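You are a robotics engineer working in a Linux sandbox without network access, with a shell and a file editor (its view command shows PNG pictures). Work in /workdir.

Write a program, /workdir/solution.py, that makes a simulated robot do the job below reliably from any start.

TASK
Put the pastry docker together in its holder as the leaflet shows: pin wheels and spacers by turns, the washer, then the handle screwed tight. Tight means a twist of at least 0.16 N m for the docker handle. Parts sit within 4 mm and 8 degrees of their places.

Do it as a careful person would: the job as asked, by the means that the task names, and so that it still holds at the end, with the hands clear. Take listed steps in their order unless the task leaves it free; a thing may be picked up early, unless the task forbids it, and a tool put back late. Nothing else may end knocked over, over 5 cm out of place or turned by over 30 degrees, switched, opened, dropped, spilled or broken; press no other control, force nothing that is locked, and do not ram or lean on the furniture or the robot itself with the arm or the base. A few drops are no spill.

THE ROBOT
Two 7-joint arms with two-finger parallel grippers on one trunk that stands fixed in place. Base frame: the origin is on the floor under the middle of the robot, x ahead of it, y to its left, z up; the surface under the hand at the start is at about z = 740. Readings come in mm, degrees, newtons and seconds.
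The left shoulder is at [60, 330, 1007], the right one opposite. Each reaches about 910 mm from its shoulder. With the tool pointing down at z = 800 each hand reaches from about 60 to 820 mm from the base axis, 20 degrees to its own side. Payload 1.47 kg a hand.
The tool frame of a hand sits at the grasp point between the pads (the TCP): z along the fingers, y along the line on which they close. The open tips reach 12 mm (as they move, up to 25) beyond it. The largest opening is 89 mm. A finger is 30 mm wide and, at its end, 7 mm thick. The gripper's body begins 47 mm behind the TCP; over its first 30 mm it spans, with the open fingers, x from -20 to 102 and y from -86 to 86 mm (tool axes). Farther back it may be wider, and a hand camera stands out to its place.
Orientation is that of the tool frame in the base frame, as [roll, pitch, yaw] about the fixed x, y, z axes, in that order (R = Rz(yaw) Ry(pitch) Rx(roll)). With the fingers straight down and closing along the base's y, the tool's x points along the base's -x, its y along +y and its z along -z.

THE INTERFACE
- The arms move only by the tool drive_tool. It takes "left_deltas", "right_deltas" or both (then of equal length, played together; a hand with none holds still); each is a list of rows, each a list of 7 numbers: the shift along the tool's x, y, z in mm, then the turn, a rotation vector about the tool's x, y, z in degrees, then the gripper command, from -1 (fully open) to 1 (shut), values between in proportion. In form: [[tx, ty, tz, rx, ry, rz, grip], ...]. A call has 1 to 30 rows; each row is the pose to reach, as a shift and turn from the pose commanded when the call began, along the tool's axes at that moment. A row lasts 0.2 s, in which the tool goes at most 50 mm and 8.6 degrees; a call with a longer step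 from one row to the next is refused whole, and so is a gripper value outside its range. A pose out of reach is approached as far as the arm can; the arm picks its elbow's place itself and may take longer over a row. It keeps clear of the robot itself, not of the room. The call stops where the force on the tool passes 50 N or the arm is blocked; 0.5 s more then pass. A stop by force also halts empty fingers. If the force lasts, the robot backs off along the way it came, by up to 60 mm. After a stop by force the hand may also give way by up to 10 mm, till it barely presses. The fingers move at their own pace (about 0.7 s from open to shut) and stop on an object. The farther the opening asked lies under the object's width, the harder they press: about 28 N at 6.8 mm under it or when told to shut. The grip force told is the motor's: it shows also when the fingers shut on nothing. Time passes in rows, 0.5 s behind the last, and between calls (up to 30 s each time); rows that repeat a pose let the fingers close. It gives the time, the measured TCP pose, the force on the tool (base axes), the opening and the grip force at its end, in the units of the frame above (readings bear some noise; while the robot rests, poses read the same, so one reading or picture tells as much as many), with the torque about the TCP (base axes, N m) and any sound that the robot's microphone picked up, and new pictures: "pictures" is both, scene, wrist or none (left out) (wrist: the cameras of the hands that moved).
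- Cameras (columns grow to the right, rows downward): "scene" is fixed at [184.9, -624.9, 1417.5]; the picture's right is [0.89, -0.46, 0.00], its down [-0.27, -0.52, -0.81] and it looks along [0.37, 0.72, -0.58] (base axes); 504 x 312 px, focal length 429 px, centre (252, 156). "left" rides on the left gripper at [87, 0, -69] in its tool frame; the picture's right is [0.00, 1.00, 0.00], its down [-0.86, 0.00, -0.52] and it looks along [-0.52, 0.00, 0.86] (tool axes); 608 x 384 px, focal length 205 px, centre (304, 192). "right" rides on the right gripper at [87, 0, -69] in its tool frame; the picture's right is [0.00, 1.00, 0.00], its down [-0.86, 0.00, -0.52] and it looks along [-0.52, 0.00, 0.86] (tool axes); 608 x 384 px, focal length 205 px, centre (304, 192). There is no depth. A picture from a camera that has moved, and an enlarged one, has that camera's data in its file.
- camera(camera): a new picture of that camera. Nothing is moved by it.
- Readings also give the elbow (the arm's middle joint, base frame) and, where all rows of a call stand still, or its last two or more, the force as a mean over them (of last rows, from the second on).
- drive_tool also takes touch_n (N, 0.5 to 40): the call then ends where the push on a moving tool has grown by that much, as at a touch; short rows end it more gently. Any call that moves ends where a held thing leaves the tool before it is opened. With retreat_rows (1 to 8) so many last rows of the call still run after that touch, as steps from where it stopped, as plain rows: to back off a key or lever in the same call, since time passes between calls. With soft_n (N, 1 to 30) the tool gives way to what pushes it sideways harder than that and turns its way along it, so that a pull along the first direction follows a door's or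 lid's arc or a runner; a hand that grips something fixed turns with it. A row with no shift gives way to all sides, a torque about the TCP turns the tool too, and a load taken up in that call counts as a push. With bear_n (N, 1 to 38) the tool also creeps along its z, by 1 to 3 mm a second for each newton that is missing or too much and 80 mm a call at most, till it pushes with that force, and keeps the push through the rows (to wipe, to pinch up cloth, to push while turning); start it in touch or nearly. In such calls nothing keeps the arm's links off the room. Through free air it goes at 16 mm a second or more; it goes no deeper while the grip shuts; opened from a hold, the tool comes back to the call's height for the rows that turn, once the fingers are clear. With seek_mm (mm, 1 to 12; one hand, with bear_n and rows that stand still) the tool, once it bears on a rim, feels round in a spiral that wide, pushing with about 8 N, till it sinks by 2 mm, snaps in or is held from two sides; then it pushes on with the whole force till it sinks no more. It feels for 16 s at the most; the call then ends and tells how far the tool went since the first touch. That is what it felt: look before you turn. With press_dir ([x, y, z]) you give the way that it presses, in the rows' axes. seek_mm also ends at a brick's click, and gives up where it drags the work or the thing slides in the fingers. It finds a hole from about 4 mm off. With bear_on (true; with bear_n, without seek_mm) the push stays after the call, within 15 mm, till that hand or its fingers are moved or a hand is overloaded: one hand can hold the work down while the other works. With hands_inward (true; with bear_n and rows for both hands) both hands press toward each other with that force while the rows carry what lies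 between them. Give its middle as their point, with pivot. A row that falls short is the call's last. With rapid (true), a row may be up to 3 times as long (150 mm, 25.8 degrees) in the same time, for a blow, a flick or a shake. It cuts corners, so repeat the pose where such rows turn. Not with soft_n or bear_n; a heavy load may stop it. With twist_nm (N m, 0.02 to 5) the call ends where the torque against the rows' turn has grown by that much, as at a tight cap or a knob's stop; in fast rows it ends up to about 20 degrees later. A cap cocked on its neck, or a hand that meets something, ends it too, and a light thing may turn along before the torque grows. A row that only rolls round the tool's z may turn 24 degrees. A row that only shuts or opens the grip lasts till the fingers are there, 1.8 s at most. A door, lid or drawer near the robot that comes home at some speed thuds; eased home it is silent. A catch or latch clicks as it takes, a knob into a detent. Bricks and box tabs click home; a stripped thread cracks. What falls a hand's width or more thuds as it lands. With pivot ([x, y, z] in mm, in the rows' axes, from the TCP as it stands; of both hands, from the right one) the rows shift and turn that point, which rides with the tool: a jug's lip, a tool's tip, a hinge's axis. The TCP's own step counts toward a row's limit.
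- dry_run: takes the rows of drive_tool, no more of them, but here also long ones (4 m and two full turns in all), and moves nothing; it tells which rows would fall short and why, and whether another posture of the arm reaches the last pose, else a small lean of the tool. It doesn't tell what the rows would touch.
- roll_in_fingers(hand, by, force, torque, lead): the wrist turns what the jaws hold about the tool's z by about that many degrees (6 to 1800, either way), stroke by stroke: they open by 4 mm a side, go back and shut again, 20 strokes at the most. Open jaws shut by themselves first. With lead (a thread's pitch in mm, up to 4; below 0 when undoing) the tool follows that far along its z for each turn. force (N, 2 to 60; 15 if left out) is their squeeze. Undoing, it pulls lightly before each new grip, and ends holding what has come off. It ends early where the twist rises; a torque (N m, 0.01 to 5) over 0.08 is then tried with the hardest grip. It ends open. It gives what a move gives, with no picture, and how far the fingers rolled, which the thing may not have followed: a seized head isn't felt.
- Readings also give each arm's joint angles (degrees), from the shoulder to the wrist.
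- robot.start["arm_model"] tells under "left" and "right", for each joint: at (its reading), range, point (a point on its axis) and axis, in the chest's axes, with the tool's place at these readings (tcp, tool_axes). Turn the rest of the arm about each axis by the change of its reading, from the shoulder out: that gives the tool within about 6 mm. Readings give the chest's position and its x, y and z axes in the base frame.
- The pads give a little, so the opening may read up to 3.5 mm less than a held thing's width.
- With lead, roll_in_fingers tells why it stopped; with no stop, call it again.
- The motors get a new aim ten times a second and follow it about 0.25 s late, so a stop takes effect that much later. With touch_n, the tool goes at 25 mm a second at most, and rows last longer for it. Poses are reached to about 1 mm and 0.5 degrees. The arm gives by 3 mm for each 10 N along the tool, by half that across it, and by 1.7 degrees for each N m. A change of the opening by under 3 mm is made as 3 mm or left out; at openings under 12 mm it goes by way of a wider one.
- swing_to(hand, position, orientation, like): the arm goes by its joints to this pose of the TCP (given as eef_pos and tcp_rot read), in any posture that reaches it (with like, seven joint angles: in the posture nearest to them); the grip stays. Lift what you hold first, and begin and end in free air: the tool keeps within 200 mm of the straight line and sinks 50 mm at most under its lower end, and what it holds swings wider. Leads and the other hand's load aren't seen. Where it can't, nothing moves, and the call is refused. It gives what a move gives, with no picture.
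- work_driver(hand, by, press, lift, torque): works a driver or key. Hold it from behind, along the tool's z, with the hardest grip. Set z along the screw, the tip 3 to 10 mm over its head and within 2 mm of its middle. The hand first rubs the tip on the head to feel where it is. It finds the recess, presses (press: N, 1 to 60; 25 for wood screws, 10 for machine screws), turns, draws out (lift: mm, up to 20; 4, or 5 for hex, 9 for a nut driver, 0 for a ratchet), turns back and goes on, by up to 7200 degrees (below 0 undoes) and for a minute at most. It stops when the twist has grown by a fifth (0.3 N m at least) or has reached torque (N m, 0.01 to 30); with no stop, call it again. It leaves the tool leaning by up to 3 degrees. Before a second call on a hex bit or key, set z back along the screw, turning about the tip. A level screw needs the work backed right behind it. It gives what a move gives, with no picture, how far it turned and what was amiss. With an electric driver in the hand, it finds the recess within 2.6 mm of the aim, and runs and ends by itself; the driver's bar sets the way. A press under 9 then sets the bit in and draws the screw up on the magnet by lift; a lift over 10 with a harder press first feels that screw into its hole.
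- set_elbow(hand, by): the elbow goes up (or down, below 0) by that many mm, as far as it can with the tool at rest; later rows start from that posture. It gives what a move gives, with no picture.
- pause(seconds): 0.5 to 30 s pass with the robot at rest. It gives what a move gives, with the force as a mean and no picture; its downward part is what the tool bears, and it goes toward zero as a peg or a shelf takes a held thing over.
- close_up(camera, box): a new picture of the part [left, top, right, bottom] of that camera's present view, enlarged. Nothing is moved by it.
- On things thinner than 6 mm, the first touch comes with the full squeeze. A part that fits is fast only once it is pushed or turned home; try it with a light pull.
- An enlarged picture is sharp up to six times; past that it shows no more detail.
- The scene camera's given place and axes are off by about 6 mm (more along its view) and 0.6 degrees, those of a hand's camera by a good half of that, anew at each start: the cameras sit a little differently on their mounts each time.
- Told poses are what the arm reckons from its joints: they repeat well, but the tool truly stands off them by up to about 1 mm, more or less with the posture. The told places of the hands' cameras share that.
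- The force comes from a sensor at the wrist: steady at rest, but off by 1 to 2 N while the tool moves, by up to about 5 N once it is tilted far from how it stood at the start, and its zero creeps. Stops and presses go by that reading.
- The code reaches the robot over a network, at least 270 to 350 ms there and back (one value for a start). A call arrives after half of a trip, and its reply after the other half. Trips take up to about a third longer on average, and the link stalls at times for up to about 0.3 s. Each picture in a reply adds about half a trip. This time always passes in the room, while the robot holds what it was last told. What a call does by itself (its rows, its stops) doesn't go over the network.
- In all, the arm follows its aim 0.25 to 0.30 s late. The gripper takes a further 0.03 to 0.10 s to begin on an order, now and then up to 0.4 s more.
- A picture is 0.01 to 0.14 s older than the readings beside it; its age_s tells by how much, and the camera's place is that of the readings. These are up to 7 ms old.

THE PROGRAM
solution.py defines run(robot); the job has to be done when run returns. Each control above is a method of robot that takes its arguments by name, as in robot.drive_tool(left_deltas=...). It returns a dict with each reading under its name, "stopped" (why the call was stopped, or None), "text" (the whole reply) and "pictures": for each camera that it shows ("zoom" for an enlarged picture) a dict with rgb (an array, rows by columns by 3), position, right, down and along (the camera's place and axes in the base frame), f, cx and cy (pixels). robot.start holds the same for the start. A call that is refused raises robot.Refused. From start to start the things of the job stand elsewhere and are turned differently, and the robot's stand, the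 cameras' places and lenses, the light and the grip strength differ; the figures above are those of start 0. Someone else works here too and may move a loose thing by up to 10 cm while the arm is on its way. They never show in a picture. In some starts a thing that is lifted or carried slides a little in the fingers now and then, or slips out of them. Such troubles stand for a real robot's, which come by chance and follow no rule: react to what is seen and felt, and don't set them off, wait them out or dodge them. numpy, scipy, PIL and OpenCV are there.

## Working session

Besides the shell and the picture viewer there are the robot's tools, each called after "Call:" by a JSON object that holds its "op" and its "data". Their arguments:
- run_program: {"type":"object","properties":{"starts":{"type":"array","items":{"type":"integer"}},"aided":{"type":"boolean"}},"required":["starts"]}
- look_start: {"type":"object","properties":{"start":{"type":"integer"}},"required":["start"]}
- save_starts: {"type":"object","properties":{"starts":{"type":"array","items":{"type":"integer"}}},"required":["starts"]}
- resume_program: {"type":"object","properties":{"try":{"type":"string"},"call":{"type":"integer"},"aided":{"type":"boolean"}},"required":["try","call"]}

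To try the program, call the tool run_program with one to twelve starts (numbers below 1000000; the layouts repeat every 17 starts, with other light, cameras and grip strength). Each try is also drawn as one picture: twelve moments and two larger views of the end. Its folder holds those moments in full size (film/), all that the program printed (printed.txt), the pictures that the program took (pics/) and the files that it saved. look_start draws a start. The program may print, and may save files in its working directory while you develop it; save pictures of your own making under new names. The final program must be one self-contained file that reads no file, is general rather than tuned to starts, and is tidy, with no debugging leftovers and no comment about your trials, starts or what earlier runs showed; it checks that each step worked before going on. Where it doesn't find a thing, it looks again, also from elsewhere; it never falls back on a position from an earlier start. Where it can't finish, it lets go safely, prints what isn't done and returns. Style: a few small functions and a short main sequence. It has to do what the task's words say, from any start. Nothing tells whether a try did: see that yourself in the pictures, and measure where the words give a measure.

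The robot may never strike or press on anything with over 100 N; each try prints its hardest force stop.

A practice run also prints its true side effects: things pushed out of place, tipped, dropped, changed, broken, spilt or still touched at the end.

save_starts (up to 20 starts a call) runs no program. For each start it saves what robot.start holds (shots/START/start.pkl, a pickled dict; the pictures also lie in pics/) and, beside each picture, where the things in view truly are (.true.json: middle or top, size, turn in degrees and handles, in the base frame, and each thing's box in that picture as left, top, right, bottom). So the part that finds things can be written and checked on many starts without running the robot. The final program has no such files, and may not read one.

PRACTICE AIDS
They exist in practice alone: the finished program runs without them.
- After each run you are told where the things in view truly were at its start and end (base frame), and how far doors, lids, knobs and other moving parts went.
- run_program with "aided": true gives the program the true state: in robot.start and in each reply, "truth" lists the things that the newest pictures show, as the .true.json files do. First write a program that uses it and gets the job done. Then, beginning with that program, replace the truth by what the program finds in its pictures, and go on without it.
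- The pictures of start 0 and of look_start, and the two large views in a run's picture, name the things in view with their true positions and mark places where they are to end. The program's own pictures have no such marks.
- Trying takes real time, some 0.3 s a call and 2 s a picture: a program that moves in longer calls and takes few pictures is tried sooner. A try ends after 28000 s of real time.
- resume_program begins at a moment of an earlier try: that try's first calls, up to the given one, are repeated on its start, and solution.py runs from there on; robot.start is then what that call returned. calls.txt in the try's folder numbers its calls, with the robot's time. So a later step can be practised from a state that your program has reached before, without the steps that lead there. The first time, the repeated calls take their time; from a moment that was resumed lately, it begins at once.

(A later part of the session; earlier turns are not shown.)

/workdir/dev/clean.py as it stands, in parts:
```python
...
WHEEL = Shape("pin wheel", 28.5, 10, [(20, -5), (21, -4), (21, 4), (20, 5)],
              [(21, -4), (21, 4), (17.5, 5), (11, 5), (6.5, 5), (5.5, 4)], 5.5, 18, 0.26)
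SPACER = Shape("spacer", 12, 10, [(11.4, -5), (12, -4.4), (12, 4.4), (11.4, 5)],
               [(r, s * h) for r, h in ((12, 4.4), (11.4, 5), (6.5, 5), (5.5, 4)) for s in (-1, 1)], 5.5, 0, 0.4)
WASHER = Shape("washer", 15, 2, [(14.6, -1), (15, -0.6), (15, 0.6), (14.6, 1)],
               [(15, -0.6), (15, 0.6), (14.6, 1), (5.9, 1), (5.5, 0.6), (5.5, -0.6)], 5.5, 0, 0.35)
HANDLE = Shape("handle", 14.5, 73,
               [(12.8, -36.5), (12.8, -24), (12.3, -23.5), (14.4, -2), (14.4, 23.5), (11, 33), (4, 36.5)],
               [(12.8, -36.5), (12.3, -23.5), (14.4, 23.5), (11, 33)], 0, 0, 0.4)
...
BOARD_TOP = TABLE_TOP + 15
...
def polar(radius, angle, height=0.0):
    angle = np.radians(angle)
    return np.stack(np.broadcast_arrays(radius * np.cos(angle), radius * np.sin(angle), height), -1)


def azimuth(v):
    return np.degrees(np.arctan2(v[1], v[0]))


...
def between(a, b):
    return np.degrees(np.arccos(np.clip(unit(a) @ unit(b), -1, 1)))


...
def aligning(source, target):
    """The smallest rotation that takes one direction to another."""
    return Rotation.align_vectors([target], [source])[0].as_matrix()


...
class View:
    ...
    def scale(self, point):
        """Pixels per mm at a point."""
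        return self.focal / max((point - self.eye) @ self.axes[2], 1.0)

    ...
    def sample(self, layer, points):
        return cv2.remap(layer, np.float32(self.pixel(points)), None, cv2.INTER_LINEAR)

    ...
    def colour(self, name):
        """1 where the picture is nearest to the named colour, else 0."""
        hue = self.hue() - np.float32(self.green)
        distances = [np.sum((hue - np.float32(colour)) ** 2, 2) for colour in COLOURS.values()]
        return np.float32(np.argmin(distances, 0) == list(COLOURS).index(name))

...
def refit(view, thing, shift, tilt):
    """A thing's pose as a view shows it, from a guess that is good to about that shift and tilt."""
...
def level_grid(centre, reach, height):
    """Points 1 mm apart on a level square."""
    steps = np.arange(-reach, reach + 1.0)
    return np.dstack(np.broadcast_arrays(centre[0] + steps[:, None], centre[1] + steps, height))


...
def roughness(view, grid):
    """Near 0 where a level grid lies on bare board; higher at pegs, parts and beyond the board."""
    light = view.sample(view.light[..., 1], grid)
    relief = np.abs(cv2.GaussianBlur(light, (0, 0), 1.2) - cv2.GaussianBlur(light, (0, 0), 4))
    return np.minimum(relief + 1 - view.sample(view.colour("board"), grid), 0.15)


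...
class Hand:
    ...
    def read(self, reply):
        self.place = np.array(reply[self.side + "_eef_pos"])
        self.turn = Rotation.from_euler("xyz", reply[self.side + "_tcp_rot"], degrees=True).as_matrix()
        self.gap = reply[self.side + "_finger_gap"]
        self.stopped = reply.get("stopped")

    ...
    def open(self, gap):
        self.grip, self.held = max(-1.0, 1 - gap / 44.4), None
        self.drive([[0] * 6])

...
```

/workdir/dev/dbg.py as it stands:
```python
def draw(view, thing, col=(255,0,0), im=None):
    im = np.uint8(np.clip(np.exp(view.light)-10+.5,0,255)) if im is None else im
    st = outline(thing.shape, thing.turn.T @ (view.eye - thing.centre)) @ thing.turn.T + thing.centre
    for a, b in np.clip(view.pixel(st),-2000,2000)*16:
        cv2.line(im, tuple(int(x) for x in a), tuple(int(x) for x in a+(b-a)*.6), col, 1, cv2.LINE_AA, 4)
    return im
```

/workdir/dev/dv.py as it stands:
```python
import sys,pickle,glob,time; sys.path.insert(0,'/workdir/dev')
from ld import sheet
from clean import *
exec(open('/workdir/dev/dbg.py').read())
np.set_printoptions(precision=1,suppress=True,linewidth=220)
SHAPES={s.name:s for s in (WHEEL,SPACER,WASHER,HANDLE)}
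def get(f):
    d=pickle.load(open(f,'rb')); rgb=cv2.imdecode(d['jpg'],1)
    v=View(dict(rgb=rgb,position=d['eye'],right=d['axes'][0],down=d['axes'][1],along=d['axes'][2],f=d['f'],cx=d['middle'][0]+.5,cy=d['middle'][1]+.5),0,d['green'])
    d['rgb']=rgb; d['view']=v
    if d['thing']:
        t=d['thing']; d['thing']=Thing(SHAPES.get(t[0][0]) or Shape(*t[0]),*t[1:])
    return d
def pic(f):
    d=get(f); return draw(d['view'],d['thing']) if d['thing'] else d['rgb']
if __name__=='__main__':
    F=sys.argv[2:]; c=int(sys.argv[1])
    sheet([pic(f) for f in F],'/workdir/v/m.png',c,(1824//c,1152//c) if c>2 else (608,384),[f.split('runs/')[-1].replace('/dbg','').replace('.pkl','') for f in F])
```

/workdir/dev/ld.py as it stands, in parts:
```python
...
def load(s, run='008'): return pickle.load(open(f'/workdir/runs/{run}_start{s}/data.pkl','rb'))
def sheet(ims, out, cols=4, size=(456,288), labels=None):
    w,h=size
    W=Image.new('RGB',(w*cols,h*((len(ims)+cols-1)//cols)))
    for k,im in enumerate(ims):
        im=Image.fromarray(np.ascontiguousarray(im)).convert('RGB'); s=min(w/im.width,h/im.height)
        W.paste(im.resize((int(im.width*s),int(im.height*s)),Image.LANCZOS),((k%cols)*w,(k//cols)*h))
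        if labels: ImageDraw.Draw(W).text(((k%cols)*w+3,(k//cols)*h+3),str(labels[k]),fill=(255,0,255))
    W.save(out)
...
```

```bash
cd /workdir/dev && python - <<'EOF'
from dv import *
for f in sorted(glob.glob('/workdir/runs/010_start50/dbg/*.pkl'))[-22:]:
    d=pickle.load(open(f,'rb'))
    print(f[-16:],[(t['name'][:11],t['centre'],t['yaw']) for t in d['truth'] if t['name'] in('docker axle','green prep board','docker handle') or 'leaf' in t['name'] or 'holder' in t['name']])
EOF
```

```text
/dbg/244_rec.pkl [('docker hand', [659.0, -211.0, 768.0], -37.0), ('docker axle', [590.0, -20.0, 844.0], -90.0), ('green prep ', [590.0, -20.0, 770.0], -90.0), ('docker leaf', [876.0, 76.0, 873.0], -98.0)]
/dbg/251_pre.pkl [('docker hand', [659.0, -211.0, 768.0], -37.0), ('docker axle', [590.0, -20.0, 844.0], -90.0), ('green prep ', [590.0, -20.0, 770.0], -90.0), ('docker leaf', [876.0, 76.0, 873.0], -98.0)]
dbg/253_held.pkl [('docker hand', [660.0, -211.0, 792.0], -35.0), ('docker axle', [588.0, -20.0, 844.0], -91.0), ('green prep ', [588.0, -20.0, 770.0], -91.0), ('docker leaf', [876.0, 76.0, 873.0], -98.0)]
dbg/256_spot.pkl [('docker hand', [570.0, -158.0, 959.0], -179.0), ('docker axle', [588.0, -20.0, 844.0], -91.0), ('green prep ', [588.0, -20.0, 770.0], -91.0), ('docker leaf', [876.0, 76.0, 873.0], -98.0)]
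dbg/257_held.pkl [('docker hand', [570.0, -158.0, 959.0], -179.0), ('docker axle', [588.0, -20.0, 844.0], -91.0), ('green prep ', [588.0, -20.0, 770.0], -91.0), ('docker leaf', [876.0, 76.0, 873.0], -98.0)]
dbg/260_held.pkl [('docker hand', [571.0, -242.0, 790.0], -180.0), ('docker axle', [588.0, -20.0, 844.0], -91.0), ('green prep ', [588.0, -20.0, 770.0], -91.0), ('docker leaf', [876.0, 76.0, 873.0], -98.0)]
66_look_left.pkl [('docker hand', [572.0, -242.0, 768.0], 179.0), ('docker axle', [588.0, -20.0, 844.0], -91.0), ('green prep ', [588.0, -20.0, 770.0], -91.0), ('docker leaf', [876.0, 76.0, 873.0], -98.0)]
9_look_right.pkl [('docker hand', [572.0, -242.0, 768.0], 179.0), ('docker axle', [588.0, -20.0, 844.0], -91.0), ('green prep ', [588.0, -20.0, 770.0], -91.0), ('docker leaf', [876.0, 76.0, 873.0], -98.0)]
/dbg/270_rec.pkl [('docker hand', [572.0, -242.0, 768.0], 179.0), ('docker axle', [588.0, -20.0, 844.0], -91.0), ('green prep ', [588.0, -20.0, 770.0], -91.0), ('docker leaf', [876.0, 76.0, 873.0], -98.0)]
/dbg/278_pre.pkl [('docker hand', [572.0, -242.0, 768.0], 179.0), ('docker axle', [588.0, -20.0, 844.0], -91.0), ('green prep ', [588.0, -20.0, 770.0], -91.0)]
dbg/280_held.pkl [('docker hand', [574.0, -241.0, 793.0], -180.0), ('docker axle', [588.0, -20.0, 844.0], -91.0), ('green prep ', [588.0, -20.0, 770.0], -91.0), ('docker leaf', [876.0, 76.0, 873.0], -98.0)]
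dbg/284_spot.pkl [('docker hand', [570.0, -159.0, 949.0], -20.0), ('docker axle', [588.0, -20.0, 844.0], -91.0), ('green prep ', [588.0, -20.0, 770.0], -91.0), ('docker leaf', [876.0, 76.0, 873.0], -98.0)]
dbg/285_held.pkl [('docker hand', [571.0, -159.0, 949.0], -20.0), ('docker axle', [588.0, -20.0, 844.0], -91.0), ('green prep ', [588.0, -20.0, 770.0], -91.0), ('docker leaf', [876.0, 76.0, 873.0], -98.0)]
dbg/288_held.pkl [('docker hand', [571.0, -243.0, 812.0], -25.0), ('docker axle', [588.0, -20.0, 844.0], -91.0), ('green prep ', [588.0, -20.0, 770.0], -91.0), ('docker leaf', [876.0, 76.0, 873.0], -98.0)]
94_look_left.pkl [('docker hand', [572.0, -242.0, 791.0], -25.0), ('docker axle', [588.0, -20.0, 844.0], -91.0), ('green prep ', [588.0, -20.0, 770.0], -91.0), ('docker leaf', [876.0, 76.0, 873.0], -98.0)]
7_look_right.pkl [('docker hand', [572.0, -242.0, 791.0], -25.0), ('docker axle', [588.0, -20.0, 844.0], -91.0), ('green prep ', [588.0, -20.0, 770.0], -91.0), ('docker leaf', [876.0, 76.0, 873.0], -98.0)]
/dbg/298_rec.pkl [('docker hand', [572.0, -242.0, 791.0], -25.0), ('docker axle', [588.0, -20.0, 844.0], -91.0), ('green prep ', [588.0, -20.0, 770.0], -91.0), ('docker leaf', [876.0, 76.0, 873.0], -98.0)]
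/dbg/305_pre.pkl [('docker hand', [572.0, -242.0, 791.0], -25.0), ('docker axle', [588.0, -20.0, 844.0], -91.0), ('green prep ', [588.0, -20.0, 770.0], -91.0), ('docker leaf', [876.0, 76.0, 873.0], -98.0)]
dbg/307_held.pkl [('docker hand', [571.0, -242.0, 817.0], -25.0), ('docker axle', [588.0, -20.0, 844.0], -91.0), ('green prep ', [588.0, -20.0, 770.0], -91.0), ('docker leaf', [876.0, 76.0, 873.0], -98.0)]
dbg/310_held.pkl [('docker hand', [591.0, -11.0, 986.0], -24.0), ('docker axle', [588.0, -20.0, 844.0], -91.0), ('green prep ', [588.0, -20.0, 770.0], -91.0), ('docker leaf', [876.0, 76.0, 873.0], -98.0)]
dbg/311_axle.pkl [('docker hand', [591.0, -11.0, 986.0], -24.0), ('docker axle', [588.0, -20.0, 844.0], -91.0), ('green prep ', [588.0, -20.0, 770.0], -91.0), ('docker leaf', [876.0, 76.0, 873.0], -98.0)]
dbg/320_seat.pkl [('docker hand', [587.0, -20.0, 957.0], -25.0), ('docker axle', [587.0, -20.0, 844.0], -92.0), ('green prep ', [588.0, -20.0, 770.0], -91.0), ('docker leaf', [876.0, 76.0, 873.0], -98.0)]
```

```bash
cd /workdir/dev && cat > t15.py <<'EOF'
from dv import *
ims=[]
F=[]
for s in (48,50,47,44,49,35):
    L=sorted(glob.glob('/workdir/runs/010_start%d/dbg/*rec.pkl'%s))
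    pre=[f for f in sorted(glob.glob('/workdir/runs/010_start%d/dbg/*pre.pkl'%s)) if get(f)['thing'].shape is HANDLE][0]
    F.append([f for f in L if f<pre][-1])
for f in F:
    d=get(f); v=d['view']; t=d['thing']; grid=level_grid(t.centre,70,BOARD_TOP+6)
    r=roughness(v,grid)
    im=np.dstack([np.uint8(np.clip(r/0.15,0,1)*255)]*3); o=v.sample(d['rgb'],grid)
    ims.append(cv2.resize(np.hstack([o,im]),(602,301)))
sheet(ims,'/workdir/v/m.png',3,(602,301),[f[-28:] for f in F])
EOF
python t15.py
```

```text
(no output)
```

View /workdir/v/m.png

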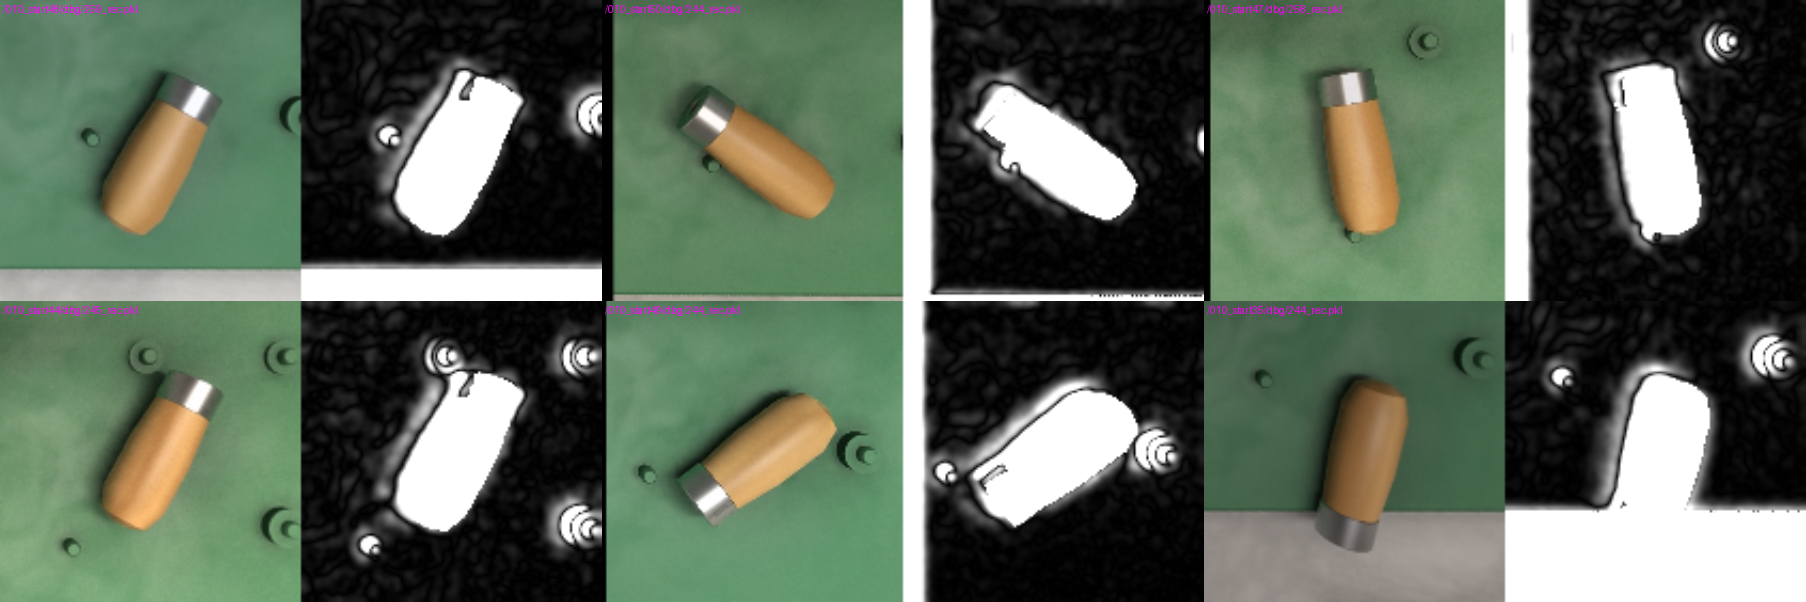

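```bash
cd /workdir/dev && cat > t15.py <<'EOF'
from dv import *
def pegs(view, centre):
    grid = level_grid(centre, 55, BOARD_TOP + 7)
    light = view.sample(cv2.GaussianBlur(view.light[..., 1], (0, 0), 0.6 * view.scale(centre)), grid)
    green = cv2.erode(np.uint8(view.sample(view.colour("board"), grid) > 0.5), np.ones((5, 5)))
    top = cv2.morphologyEx(light, cv2.MORPH_GRADIENT, np.ones((3,3)))
    return grid, top*green
ims=[];F=[]
for s in (48,50,47,44,49,35,38,40,41,42,43,45):
    L=sorted(glob.glob('/workdir/runs/010_start%d/dbg/*rec.pkl'%s))
    pre=[f for f in sorted(glob.glob('/workdir/runs/010_start%d/dbg/*pre.pkl'%s)) if get(f)['thing'].shape is HANDLE][0]
    F.append([f for f in L if f<pre][-1])
for f in F:
    d=get(f); v=d['view']; t=d['thing']; grid,r=pegs(v,t.centre)
    im=np.dstack([np.uint8(np.clip(r/0.4,0,1)*255)]*3); im[r>0.25]=(255,0,0); o=v.sample(d['rgb'],grid)
    ims.append(cv2.resize(np.hstack([o,im]),(602,301)))
sheet(ims,'/workdir/v/m.png',3,(602,301),[f[-28:] for f in F])
EOF
python t15.py
```

```text
(no output)
```

View /workdir/v/m.png

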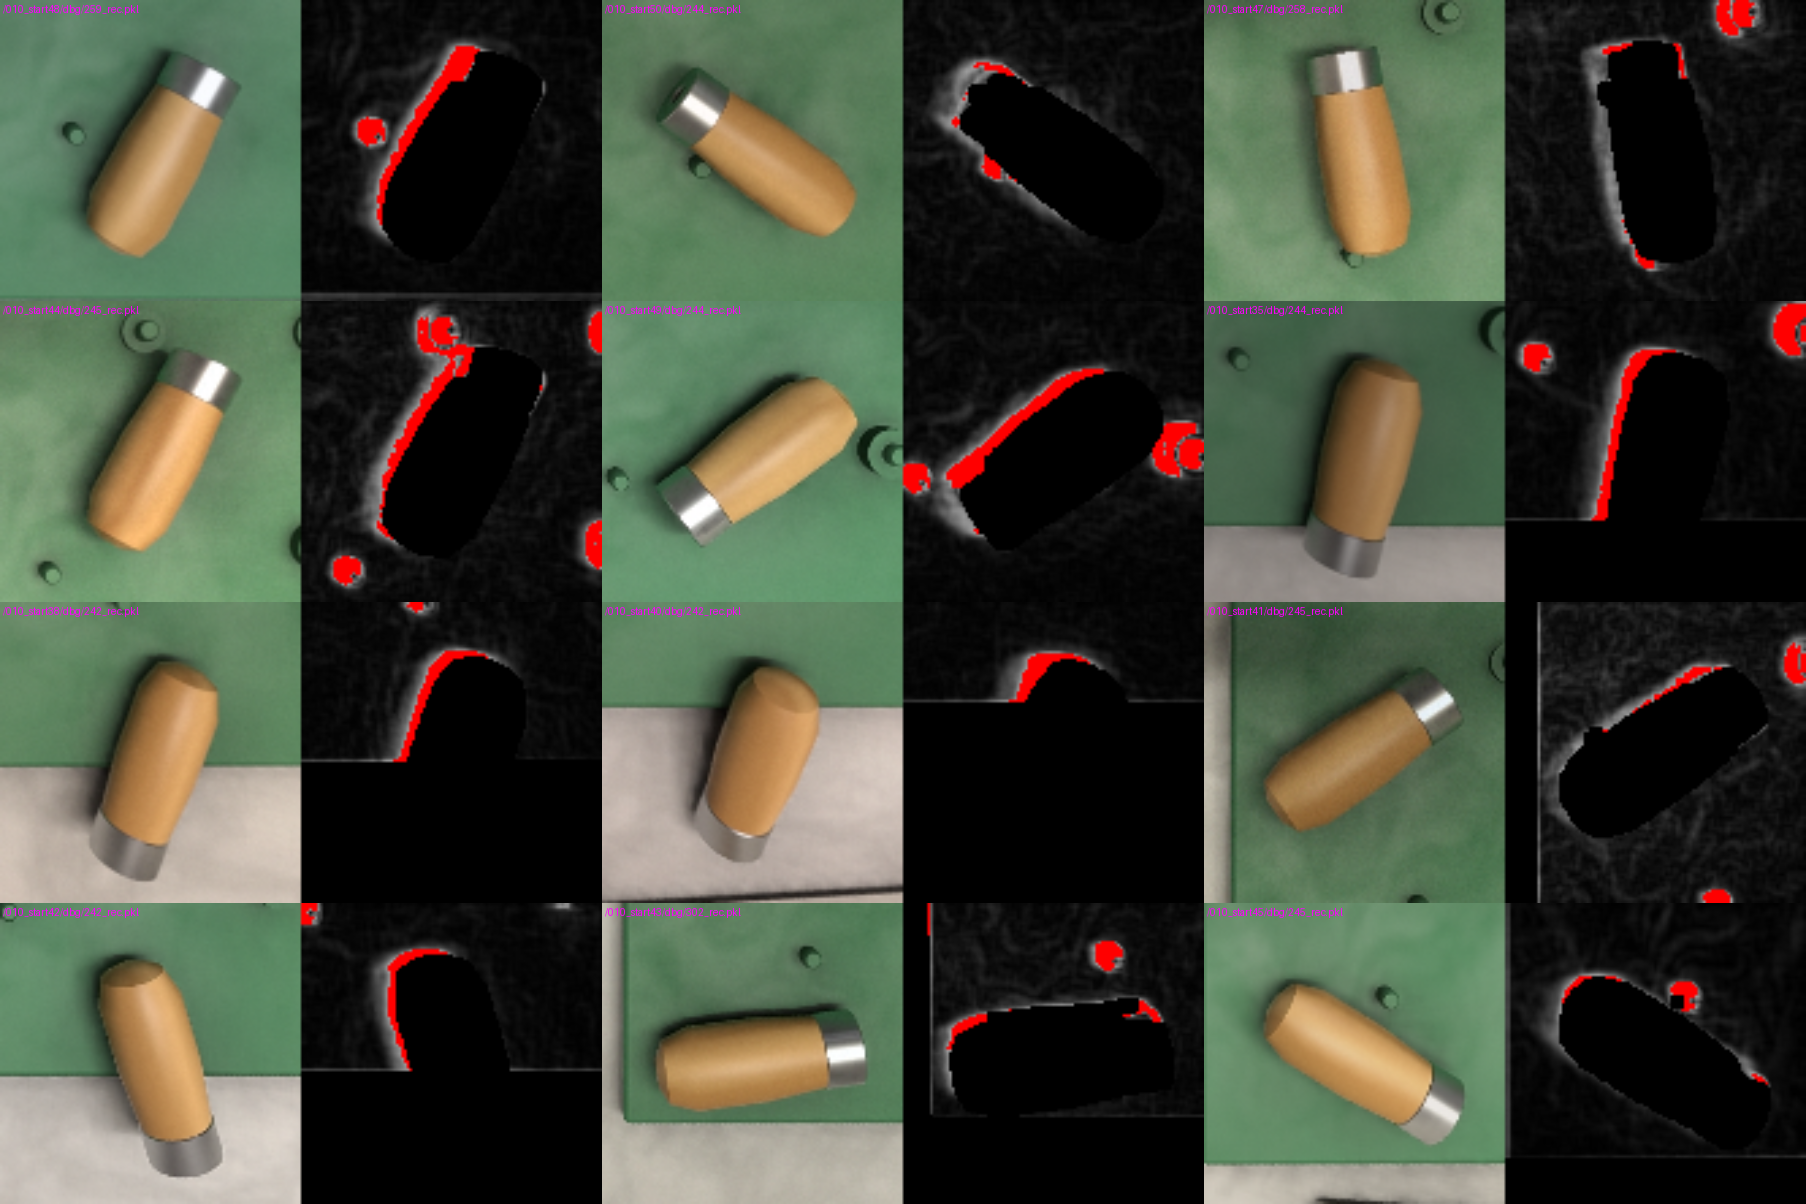

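```bash
cd /workdir/dev && python - <<'EOF'
s=open('t15.py').read()
a=s.index('def pegs'); b=s.index('ims=[]')
s=s[:a]+'''def pegs(view, centre):
    grid = level_grid(centre, 55, BOARD_TOP + 7)
    light = view.sample(cv2.GaussianBlur(view.light[..., 1], (0, 0), 0.5 * view.scale(centre)), grid)
    green = cv2.erode(np.uint8(view.sample(view.colour("board"), grid) > 0.5), np.ones((3, 3)))
    down, across = np.gradient(light) * green
    a, b, c = (cv2.GaussianBlur(term, (0, 0), 2) for term in (down ** 2, across ** 2, down * across))
    return grid, np.sqrt(np.maximum(0, (a + b - np.hypot(a - b, 2 * c)) / 2))
'''+s[b:].replace('r/0.4','r/0.08').replace('r>0.25','r>0.045')
open('t15.py','w').write(s)
EOF
python t15.py
```

```text
(no output)
```

View /workdir/v/m.png

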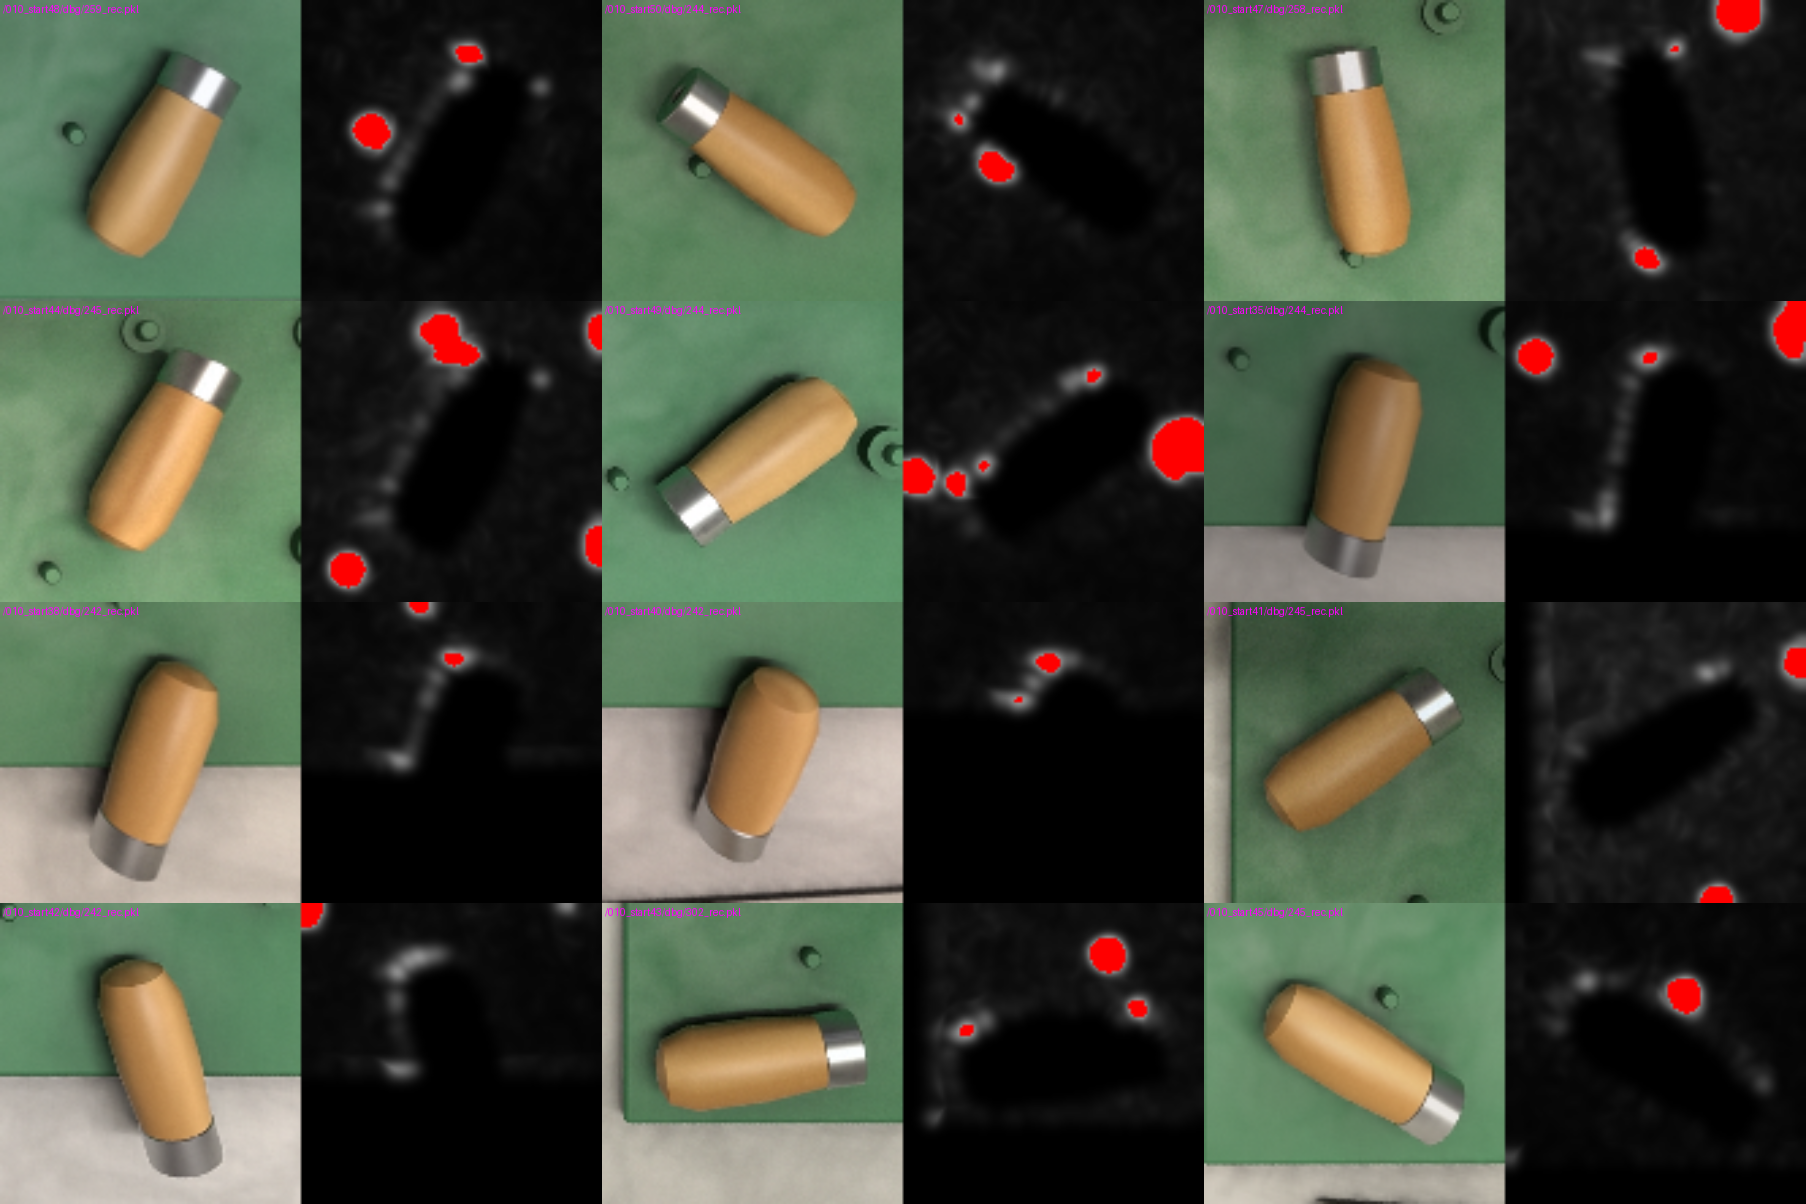

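```bash
cd /workdir/dev && python - <<'EOF'
s=open('t15.py').read()
a=s.index('ims=[]'); b=s.index('for f in F:')
s=s[:a]+'''ims=[];F=[]
for s in (48,50,47):
    for sh,k in ((WHEEL,0),(WHEEL,3),(SPACER,1),(WASHER,0)):
        F.append([f for f in sorted(glob.glob('/workdir/runs/010_start%d/dbg/*rec.pkl'%s)) if (get(f)['thing'] or [0])[0] is sh][k])
'''+s[b:].replace('r>0.045','r>0.058')
open('t16.py','w').write(s)
EOF
python t16.py && cp ../v/m.png ../v/m2.png && python dv.py 3 ../runs/010_start45/dbg/280_held.pkl ../runs/010_start48/dbg/322_held.pkl ../runs/010_start43/dbg/342_held.pkl ../runs/010_start44/dbg/308_held.pkl ../runs/010_start47/dbg/294_held.pkl ../runs/010_start47/dbg/299_held.pkl && python -c "
from PIL import Image
a=Image.open('/workdir/v/m2.png'); a.resize((a.width*2//3,a.height*2//3)).save('/workdir/v/m2.png')"
```

```text
(no output)
```

View /workdir/v/m2.png

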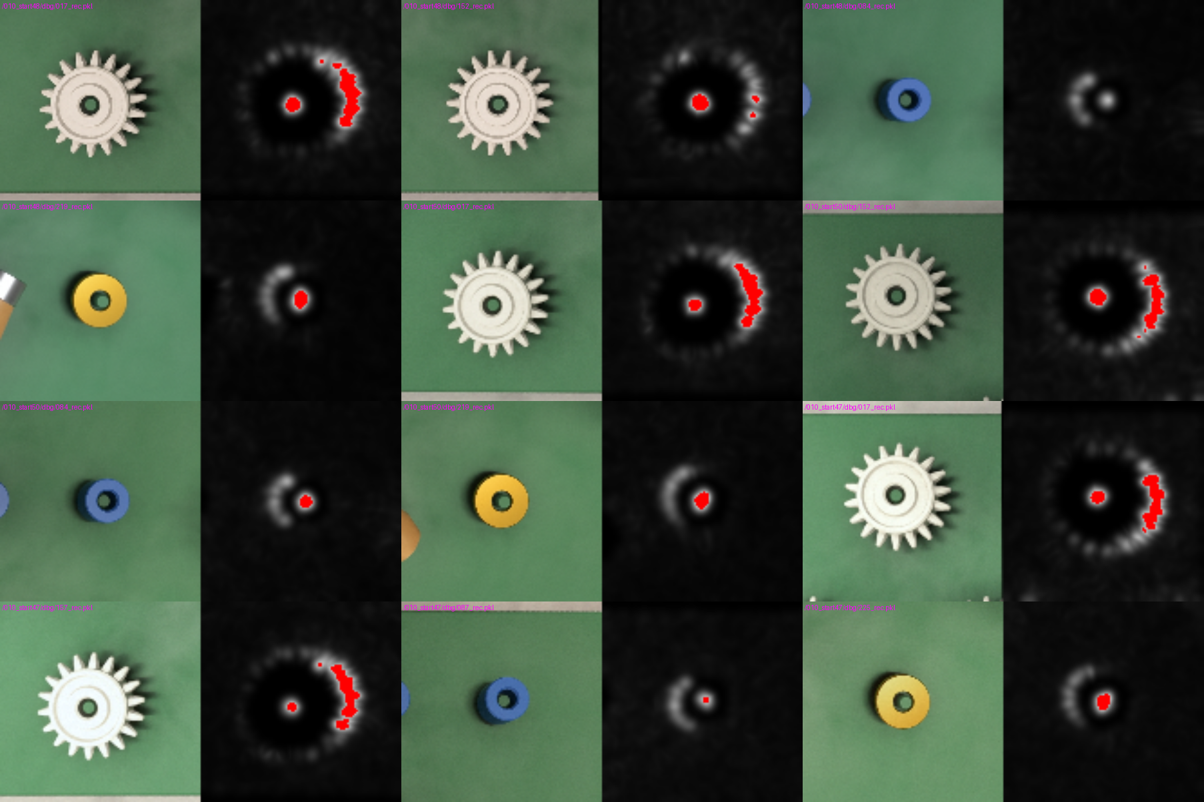

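View /workdir/v/m.png

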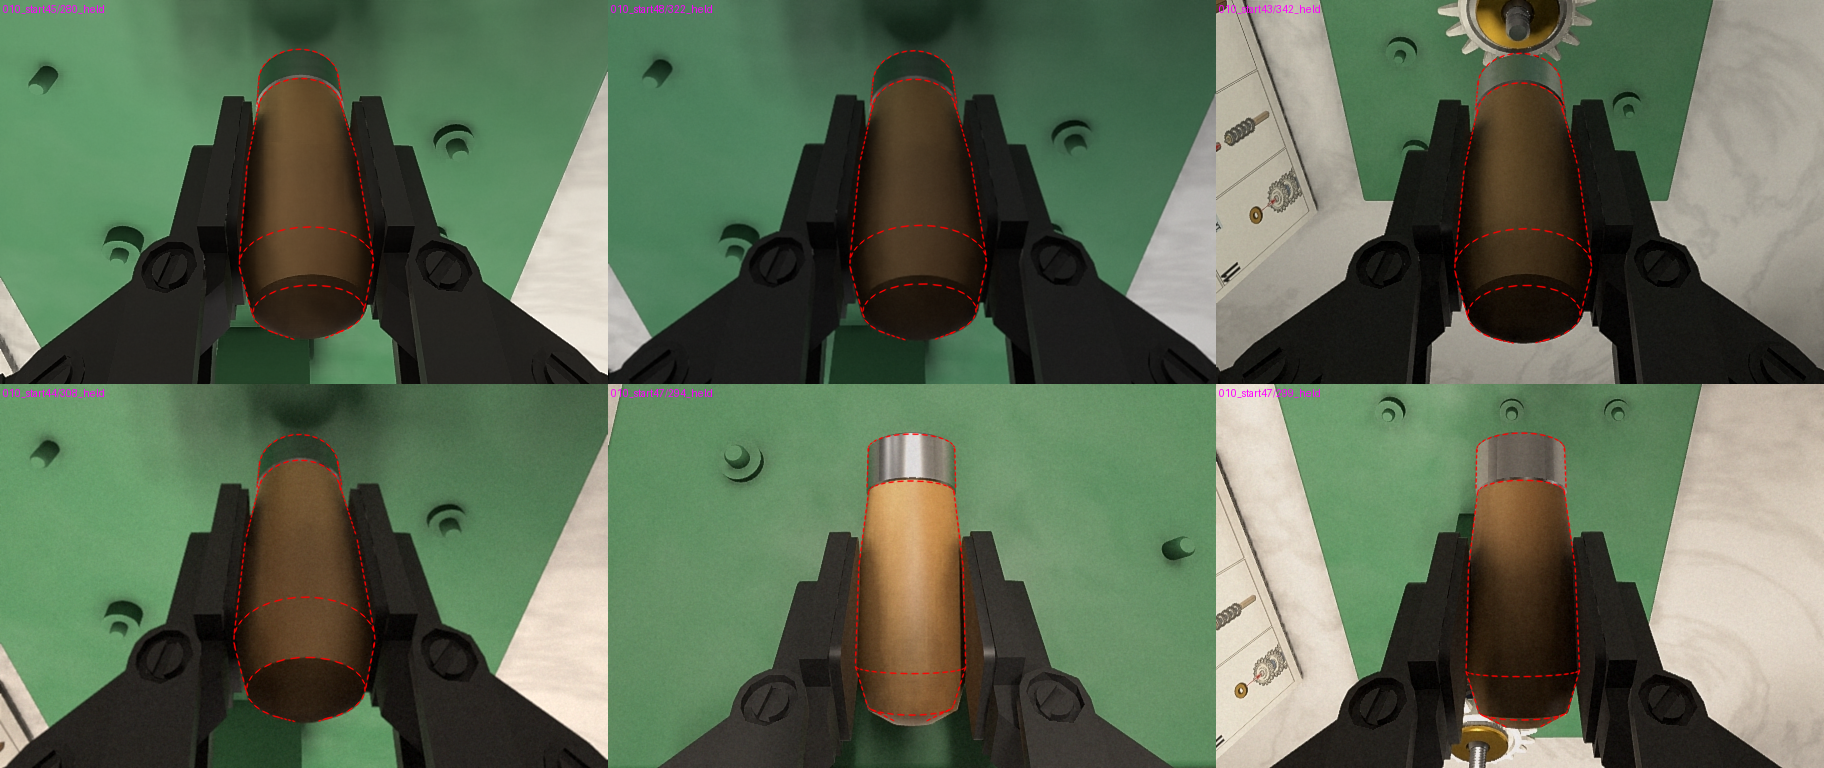

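```bash
cd /workdir/dev && cat > t17.py <<'EOF'
from dv import *
D=[]
for f in sorted(glob.glob('/workdir/runs/010_start*/dbg/*.pkl')):
    if not f.endswith(('held.pkl','seat.pkl','pre.pkl')): continue
    d=get(f); t=d['thing']
    if t.shape is not HANDLE or t.match<.3: continue
    T=[x for x in d['truth'] if x['name']=='docker handle'][0]
    a=t.turn[:,2]; b=polar(np.sin(np.radians(T['tilt'])),azimuth(a),np.cos(np.radians(T['tilt'])))
    kind=f[-8:-4]+('%d'%(round(between(a,-d['view'].axes[2])/30)) if 'held' in f else '')
    D.append((kind,d['view'],t._replace(turn=aligning(a,b)@t.turn),T))
D=D[::2]
P=HANDLE.profile
V={'now':HANDLE,
 'no23':HANDLE._replace(rims=[(12.8,-36.5),(12.3,-23.5),(11,33)]),
 'dbl':HANDLE._replace(rims=[(12.8,-36.5),(12.3,-23.5),(11,33),(11,33)]),
 'dome':HANDLE._replace(rims=[(12.8,-36.5),(12.3,-23.5),(11,33),(11,33)],profile=P[:-1]+[(6.5,36.5)]),
 'fer':HANDLE._replace(rims=[(12.8,-36.5),(12.8,-24),(11,33),(11,33)],profile=P[:-1]+[(6.5,36.5)]),
}
for n in sys.argv[1:]:
    R={}
    for kind,v,t,T in D:
        r=refit(v,t._replace(shape=V[n]),2.5,4)
        R.setdefault(kind,[]).append([r.match,between(r.turn[:,2],t.turn[:,2]),np.linalg.norm(r.centre-T['centre'])])
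    print(n,' | '.join('%s n%d m%.2f/%.2f ang %.1f/%.1f pos %.1f/%.1f'%(k,len(a),a[:,0].min(),a[:,0].mean(),a[:,1].mean(),a[:,1].max(),a[:,2].mean(),a[:,2].max()) for k,a in ((k,np.array(R[k])) for k in sorted(R))),flush=True)
EOF
(OMP_NUM_THREADS=1 python t17.py now no23 dbl > /tmp/a.txt & OMP_NUM_THREADS=1 python t17.py dome fer > /tmp/b.txt; wait); cat /tmp/a.txt /tmp/b.txt
```

```text
now _pre n28 m0.59/0.65 ang 0.5/1.4 pos 1.5/4.7 | held1 n12 m0.43/0.48 ang 0.7/4.8 pos 1.2/2.9 | held2 n18 m0.48/0.51 ang 2.0/4.4 pos 1.5/3.4 | held3 n2 m0.52/0.56 ang 1.9/2.5 pos 1.8/2.1 | seat n2 m0.58/0.64 ang 0.5/0.7 pos 1.3/1.6
no23 _pre n28 m0.65/0.73 ang 0.5/1.4 pos 1.5/4.6 | held1 n12 m0.48/0.54 ang 0.7/4.8 pos 1.2/2.9 | held2 n18 m0.54/0.58 ang 1.8/4.1 pos 1.5/3.2 | held3 n2 m0.58/0.64 ang 1.5/2.1 pos 1.8/2.0 | seat n2 m0.63/0.70 ang 0.5/0.7 pos 1.3/1.6
dbl _pre n28 m0.65/0.72 ang 0.4/1.3 pos 1.6/4.6 | held1 n12 m0.52/0.57 ang 0.8/4.9 pos 1.2/2.9 | held2 n18 m0.55/0.59 ang 1.7/4.0 pos 1.5/3.2 | held3 n2 m0.59/0.64 ang 1.4/2.0 pos 1.8/2.1 | seat n2 m0.59/0.69 ang 0.5/0.7 pos 1.3/1.7
dome _pre n28 m0.63/0.71 ang 0.5/1.6 pos 1.5/4.5 | held1 n12 m0.49/0.53 ang 0.8/4.8 pos 1.1/2.7 | held2 n18 m0.54/0.58 ang 2.0/4.3 pos 1.4/3.2 | held3 n2 m0.59/0.64 ang 1.6/2.0 pos 1.8/2.0 | seat n2 m0.63/0.70 ang 0.6/0.8 pos 1.0/1.2
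fer _pre n28 m0.60/0.70 ang 0.6/2.1 pos 1.5/4.5 | held1 n12 m0.52/0.55 ang 0.8/4.8 pos 1.2/2.7 | held2 n18 m0.52/0.55 ang 2.8/6.6 pos 1.6/3.2 | held3 n2 m0.54/0.60 ang 1.5/2.1 pos 1.7/2.0 | seat n2 m0.62/0.69 ang 0.5/0.7 pos 0.9/1.0
```

```bash
cd /workdir && cat > solution.py <<'EOF'
def run(robot):
    def step(a, n=2):
        r = robot.drive_tool(right_deltas=[[0,0,0,0,0,a,1]]*n + [[0,0,0,0,0,a,1]]*2)
        return r
    r = step(0, 6); z = r["right_ft_torque"][2]; y0 = r["right_tcp_rot"][2]
    print("gap", r["right_finger_gap"], "zero", z)
    for name, a, n in (("undo", -1.5, 14), ("tighten", 2.0, 26)):
        out = []
        for i in range(n):
            r = step(a)
            out.append("%.0f:%.3f" % ((r["right_tcp_rot"][2]-y0+180) % 360-180, r["right_ft_torque"][2]))
            if "sound" in r["text"] or "crack" in r["text"]:
                out.append([l for l in r["text"].split("\n") if "sound" in l or "crack" in l][0])
        print(name, " ".join(out))
    robot.drive_tool(right_deltas=[[0,0,0,0,0,0,-1]])
EOF
```

```text
(no output)
```

Call:
{"op": "resume_program", "data": {"try": "010_start35", "call": 288, "aided": true}}

```text
start 35: the program ran to its end; ended at 671 s after 42 calls; force stops 0; side effects: none; picture: runs/011_start35/film.png
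truly, at the start (base frame, mm): pin wheel middle [675.0, 245.0, 767.0], turned -90.0 degrees; spacer middle [505.0, -80.0, 764.0], turned -90.0 degrees; pin wheel middle [675.0, 145.0, 767.0], turned -83.0 degrees; spacer middle [505.0, -145.0, 764.0], turned -90.0 degrees; pin wheel middle [585.0, 245.0, 767.0], turned -76.0 degrees; spacer middle [575.0, -80.0, 764.0], turned -90.0 degrees; pin wheel middle [585.0, 145.0, 767.0], turned -69.0 degrees; spacer middle [575.0, -145.0, 764.0], turned -90.0 degrees; pin wheel middle [502.0, 195.0, 767.0], turned -62.0 degrees; brass washer middle [655.0, -80.0, 764.0], turned -90.0 degrees; docker handle middle [700.0, -137.0, 768.0], turned 76.0 degrees; docker axle middle [590.0, 30.0, 844.0], turned -90.0 degrees; green prep board middle [590.0, 30.0, 770.0], turned -90.0 degrees
truly, at the end (base frame, mm): pin wheel middle [590.0, 29.0, 891.0], turned -92.0 degrees; spacer middle [590.0, 30.0, 842.0], turned -89.0 degrees; pin wheel middle [590.0, 30.0, 832.0], turned -96.0 degrees; spacer middle [590.0, 30.0, 881.0], turned -92.0 degrees; pin wheel middle [590.0, 30.0, 911.0], turned -77.0 degrees; spacer middle [590.0, 30.0, 862.0], turned -94.0 degrees; pin wheel middle [590.0, 30.0, 852.0], turned -69.0 degrees; spacer middle [590.0, 29.0, 901.0], turned -92.0 degrees; pin wheel middle [590.0, 30.0, 871.0], turned -62.0 degrees; brass washer middle [590.0, 30.0, 917.0], turned -91.0 degrees; docker handle middle [590.0, 30.0, 957.0], turned -27.0 degrees; docker axle middle [590.0, 30.0, 844.0], turned -92.0 degrees; green prep board middle [590.0, 30.0, 770.0], turned -90.0 degrees; docker leaflet middle [889.0, 55.0, 873.0], turned -93.0 degrees
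gap 27.6 zero 0.0
undo 2:0.000 3:-0.090 4:-0.280 5:-0.280 7:-0.280 8:-0.280 10:-0.300 12:-0.260 13:-0.220 14:-0.210 16:-0.210 18:-0.170 19:-0.180 21:-0.150
tighten 19:0.020 17:0.000 15:0.020 13:0.150 11:0.180 10:0.160 8:0.180 5:0.200 3:0.210 2:0.230 -0:0.260 -2:0.270 -4:0.280 -7:0.290 -9:0.280 -10:0.300 -12:0.330 -14:0.340 -16:0.320 -18:0.340 -20:0.390 -22:0.360 -24:0.360 -27:0.310 -28:0.330 -31:0.320
```

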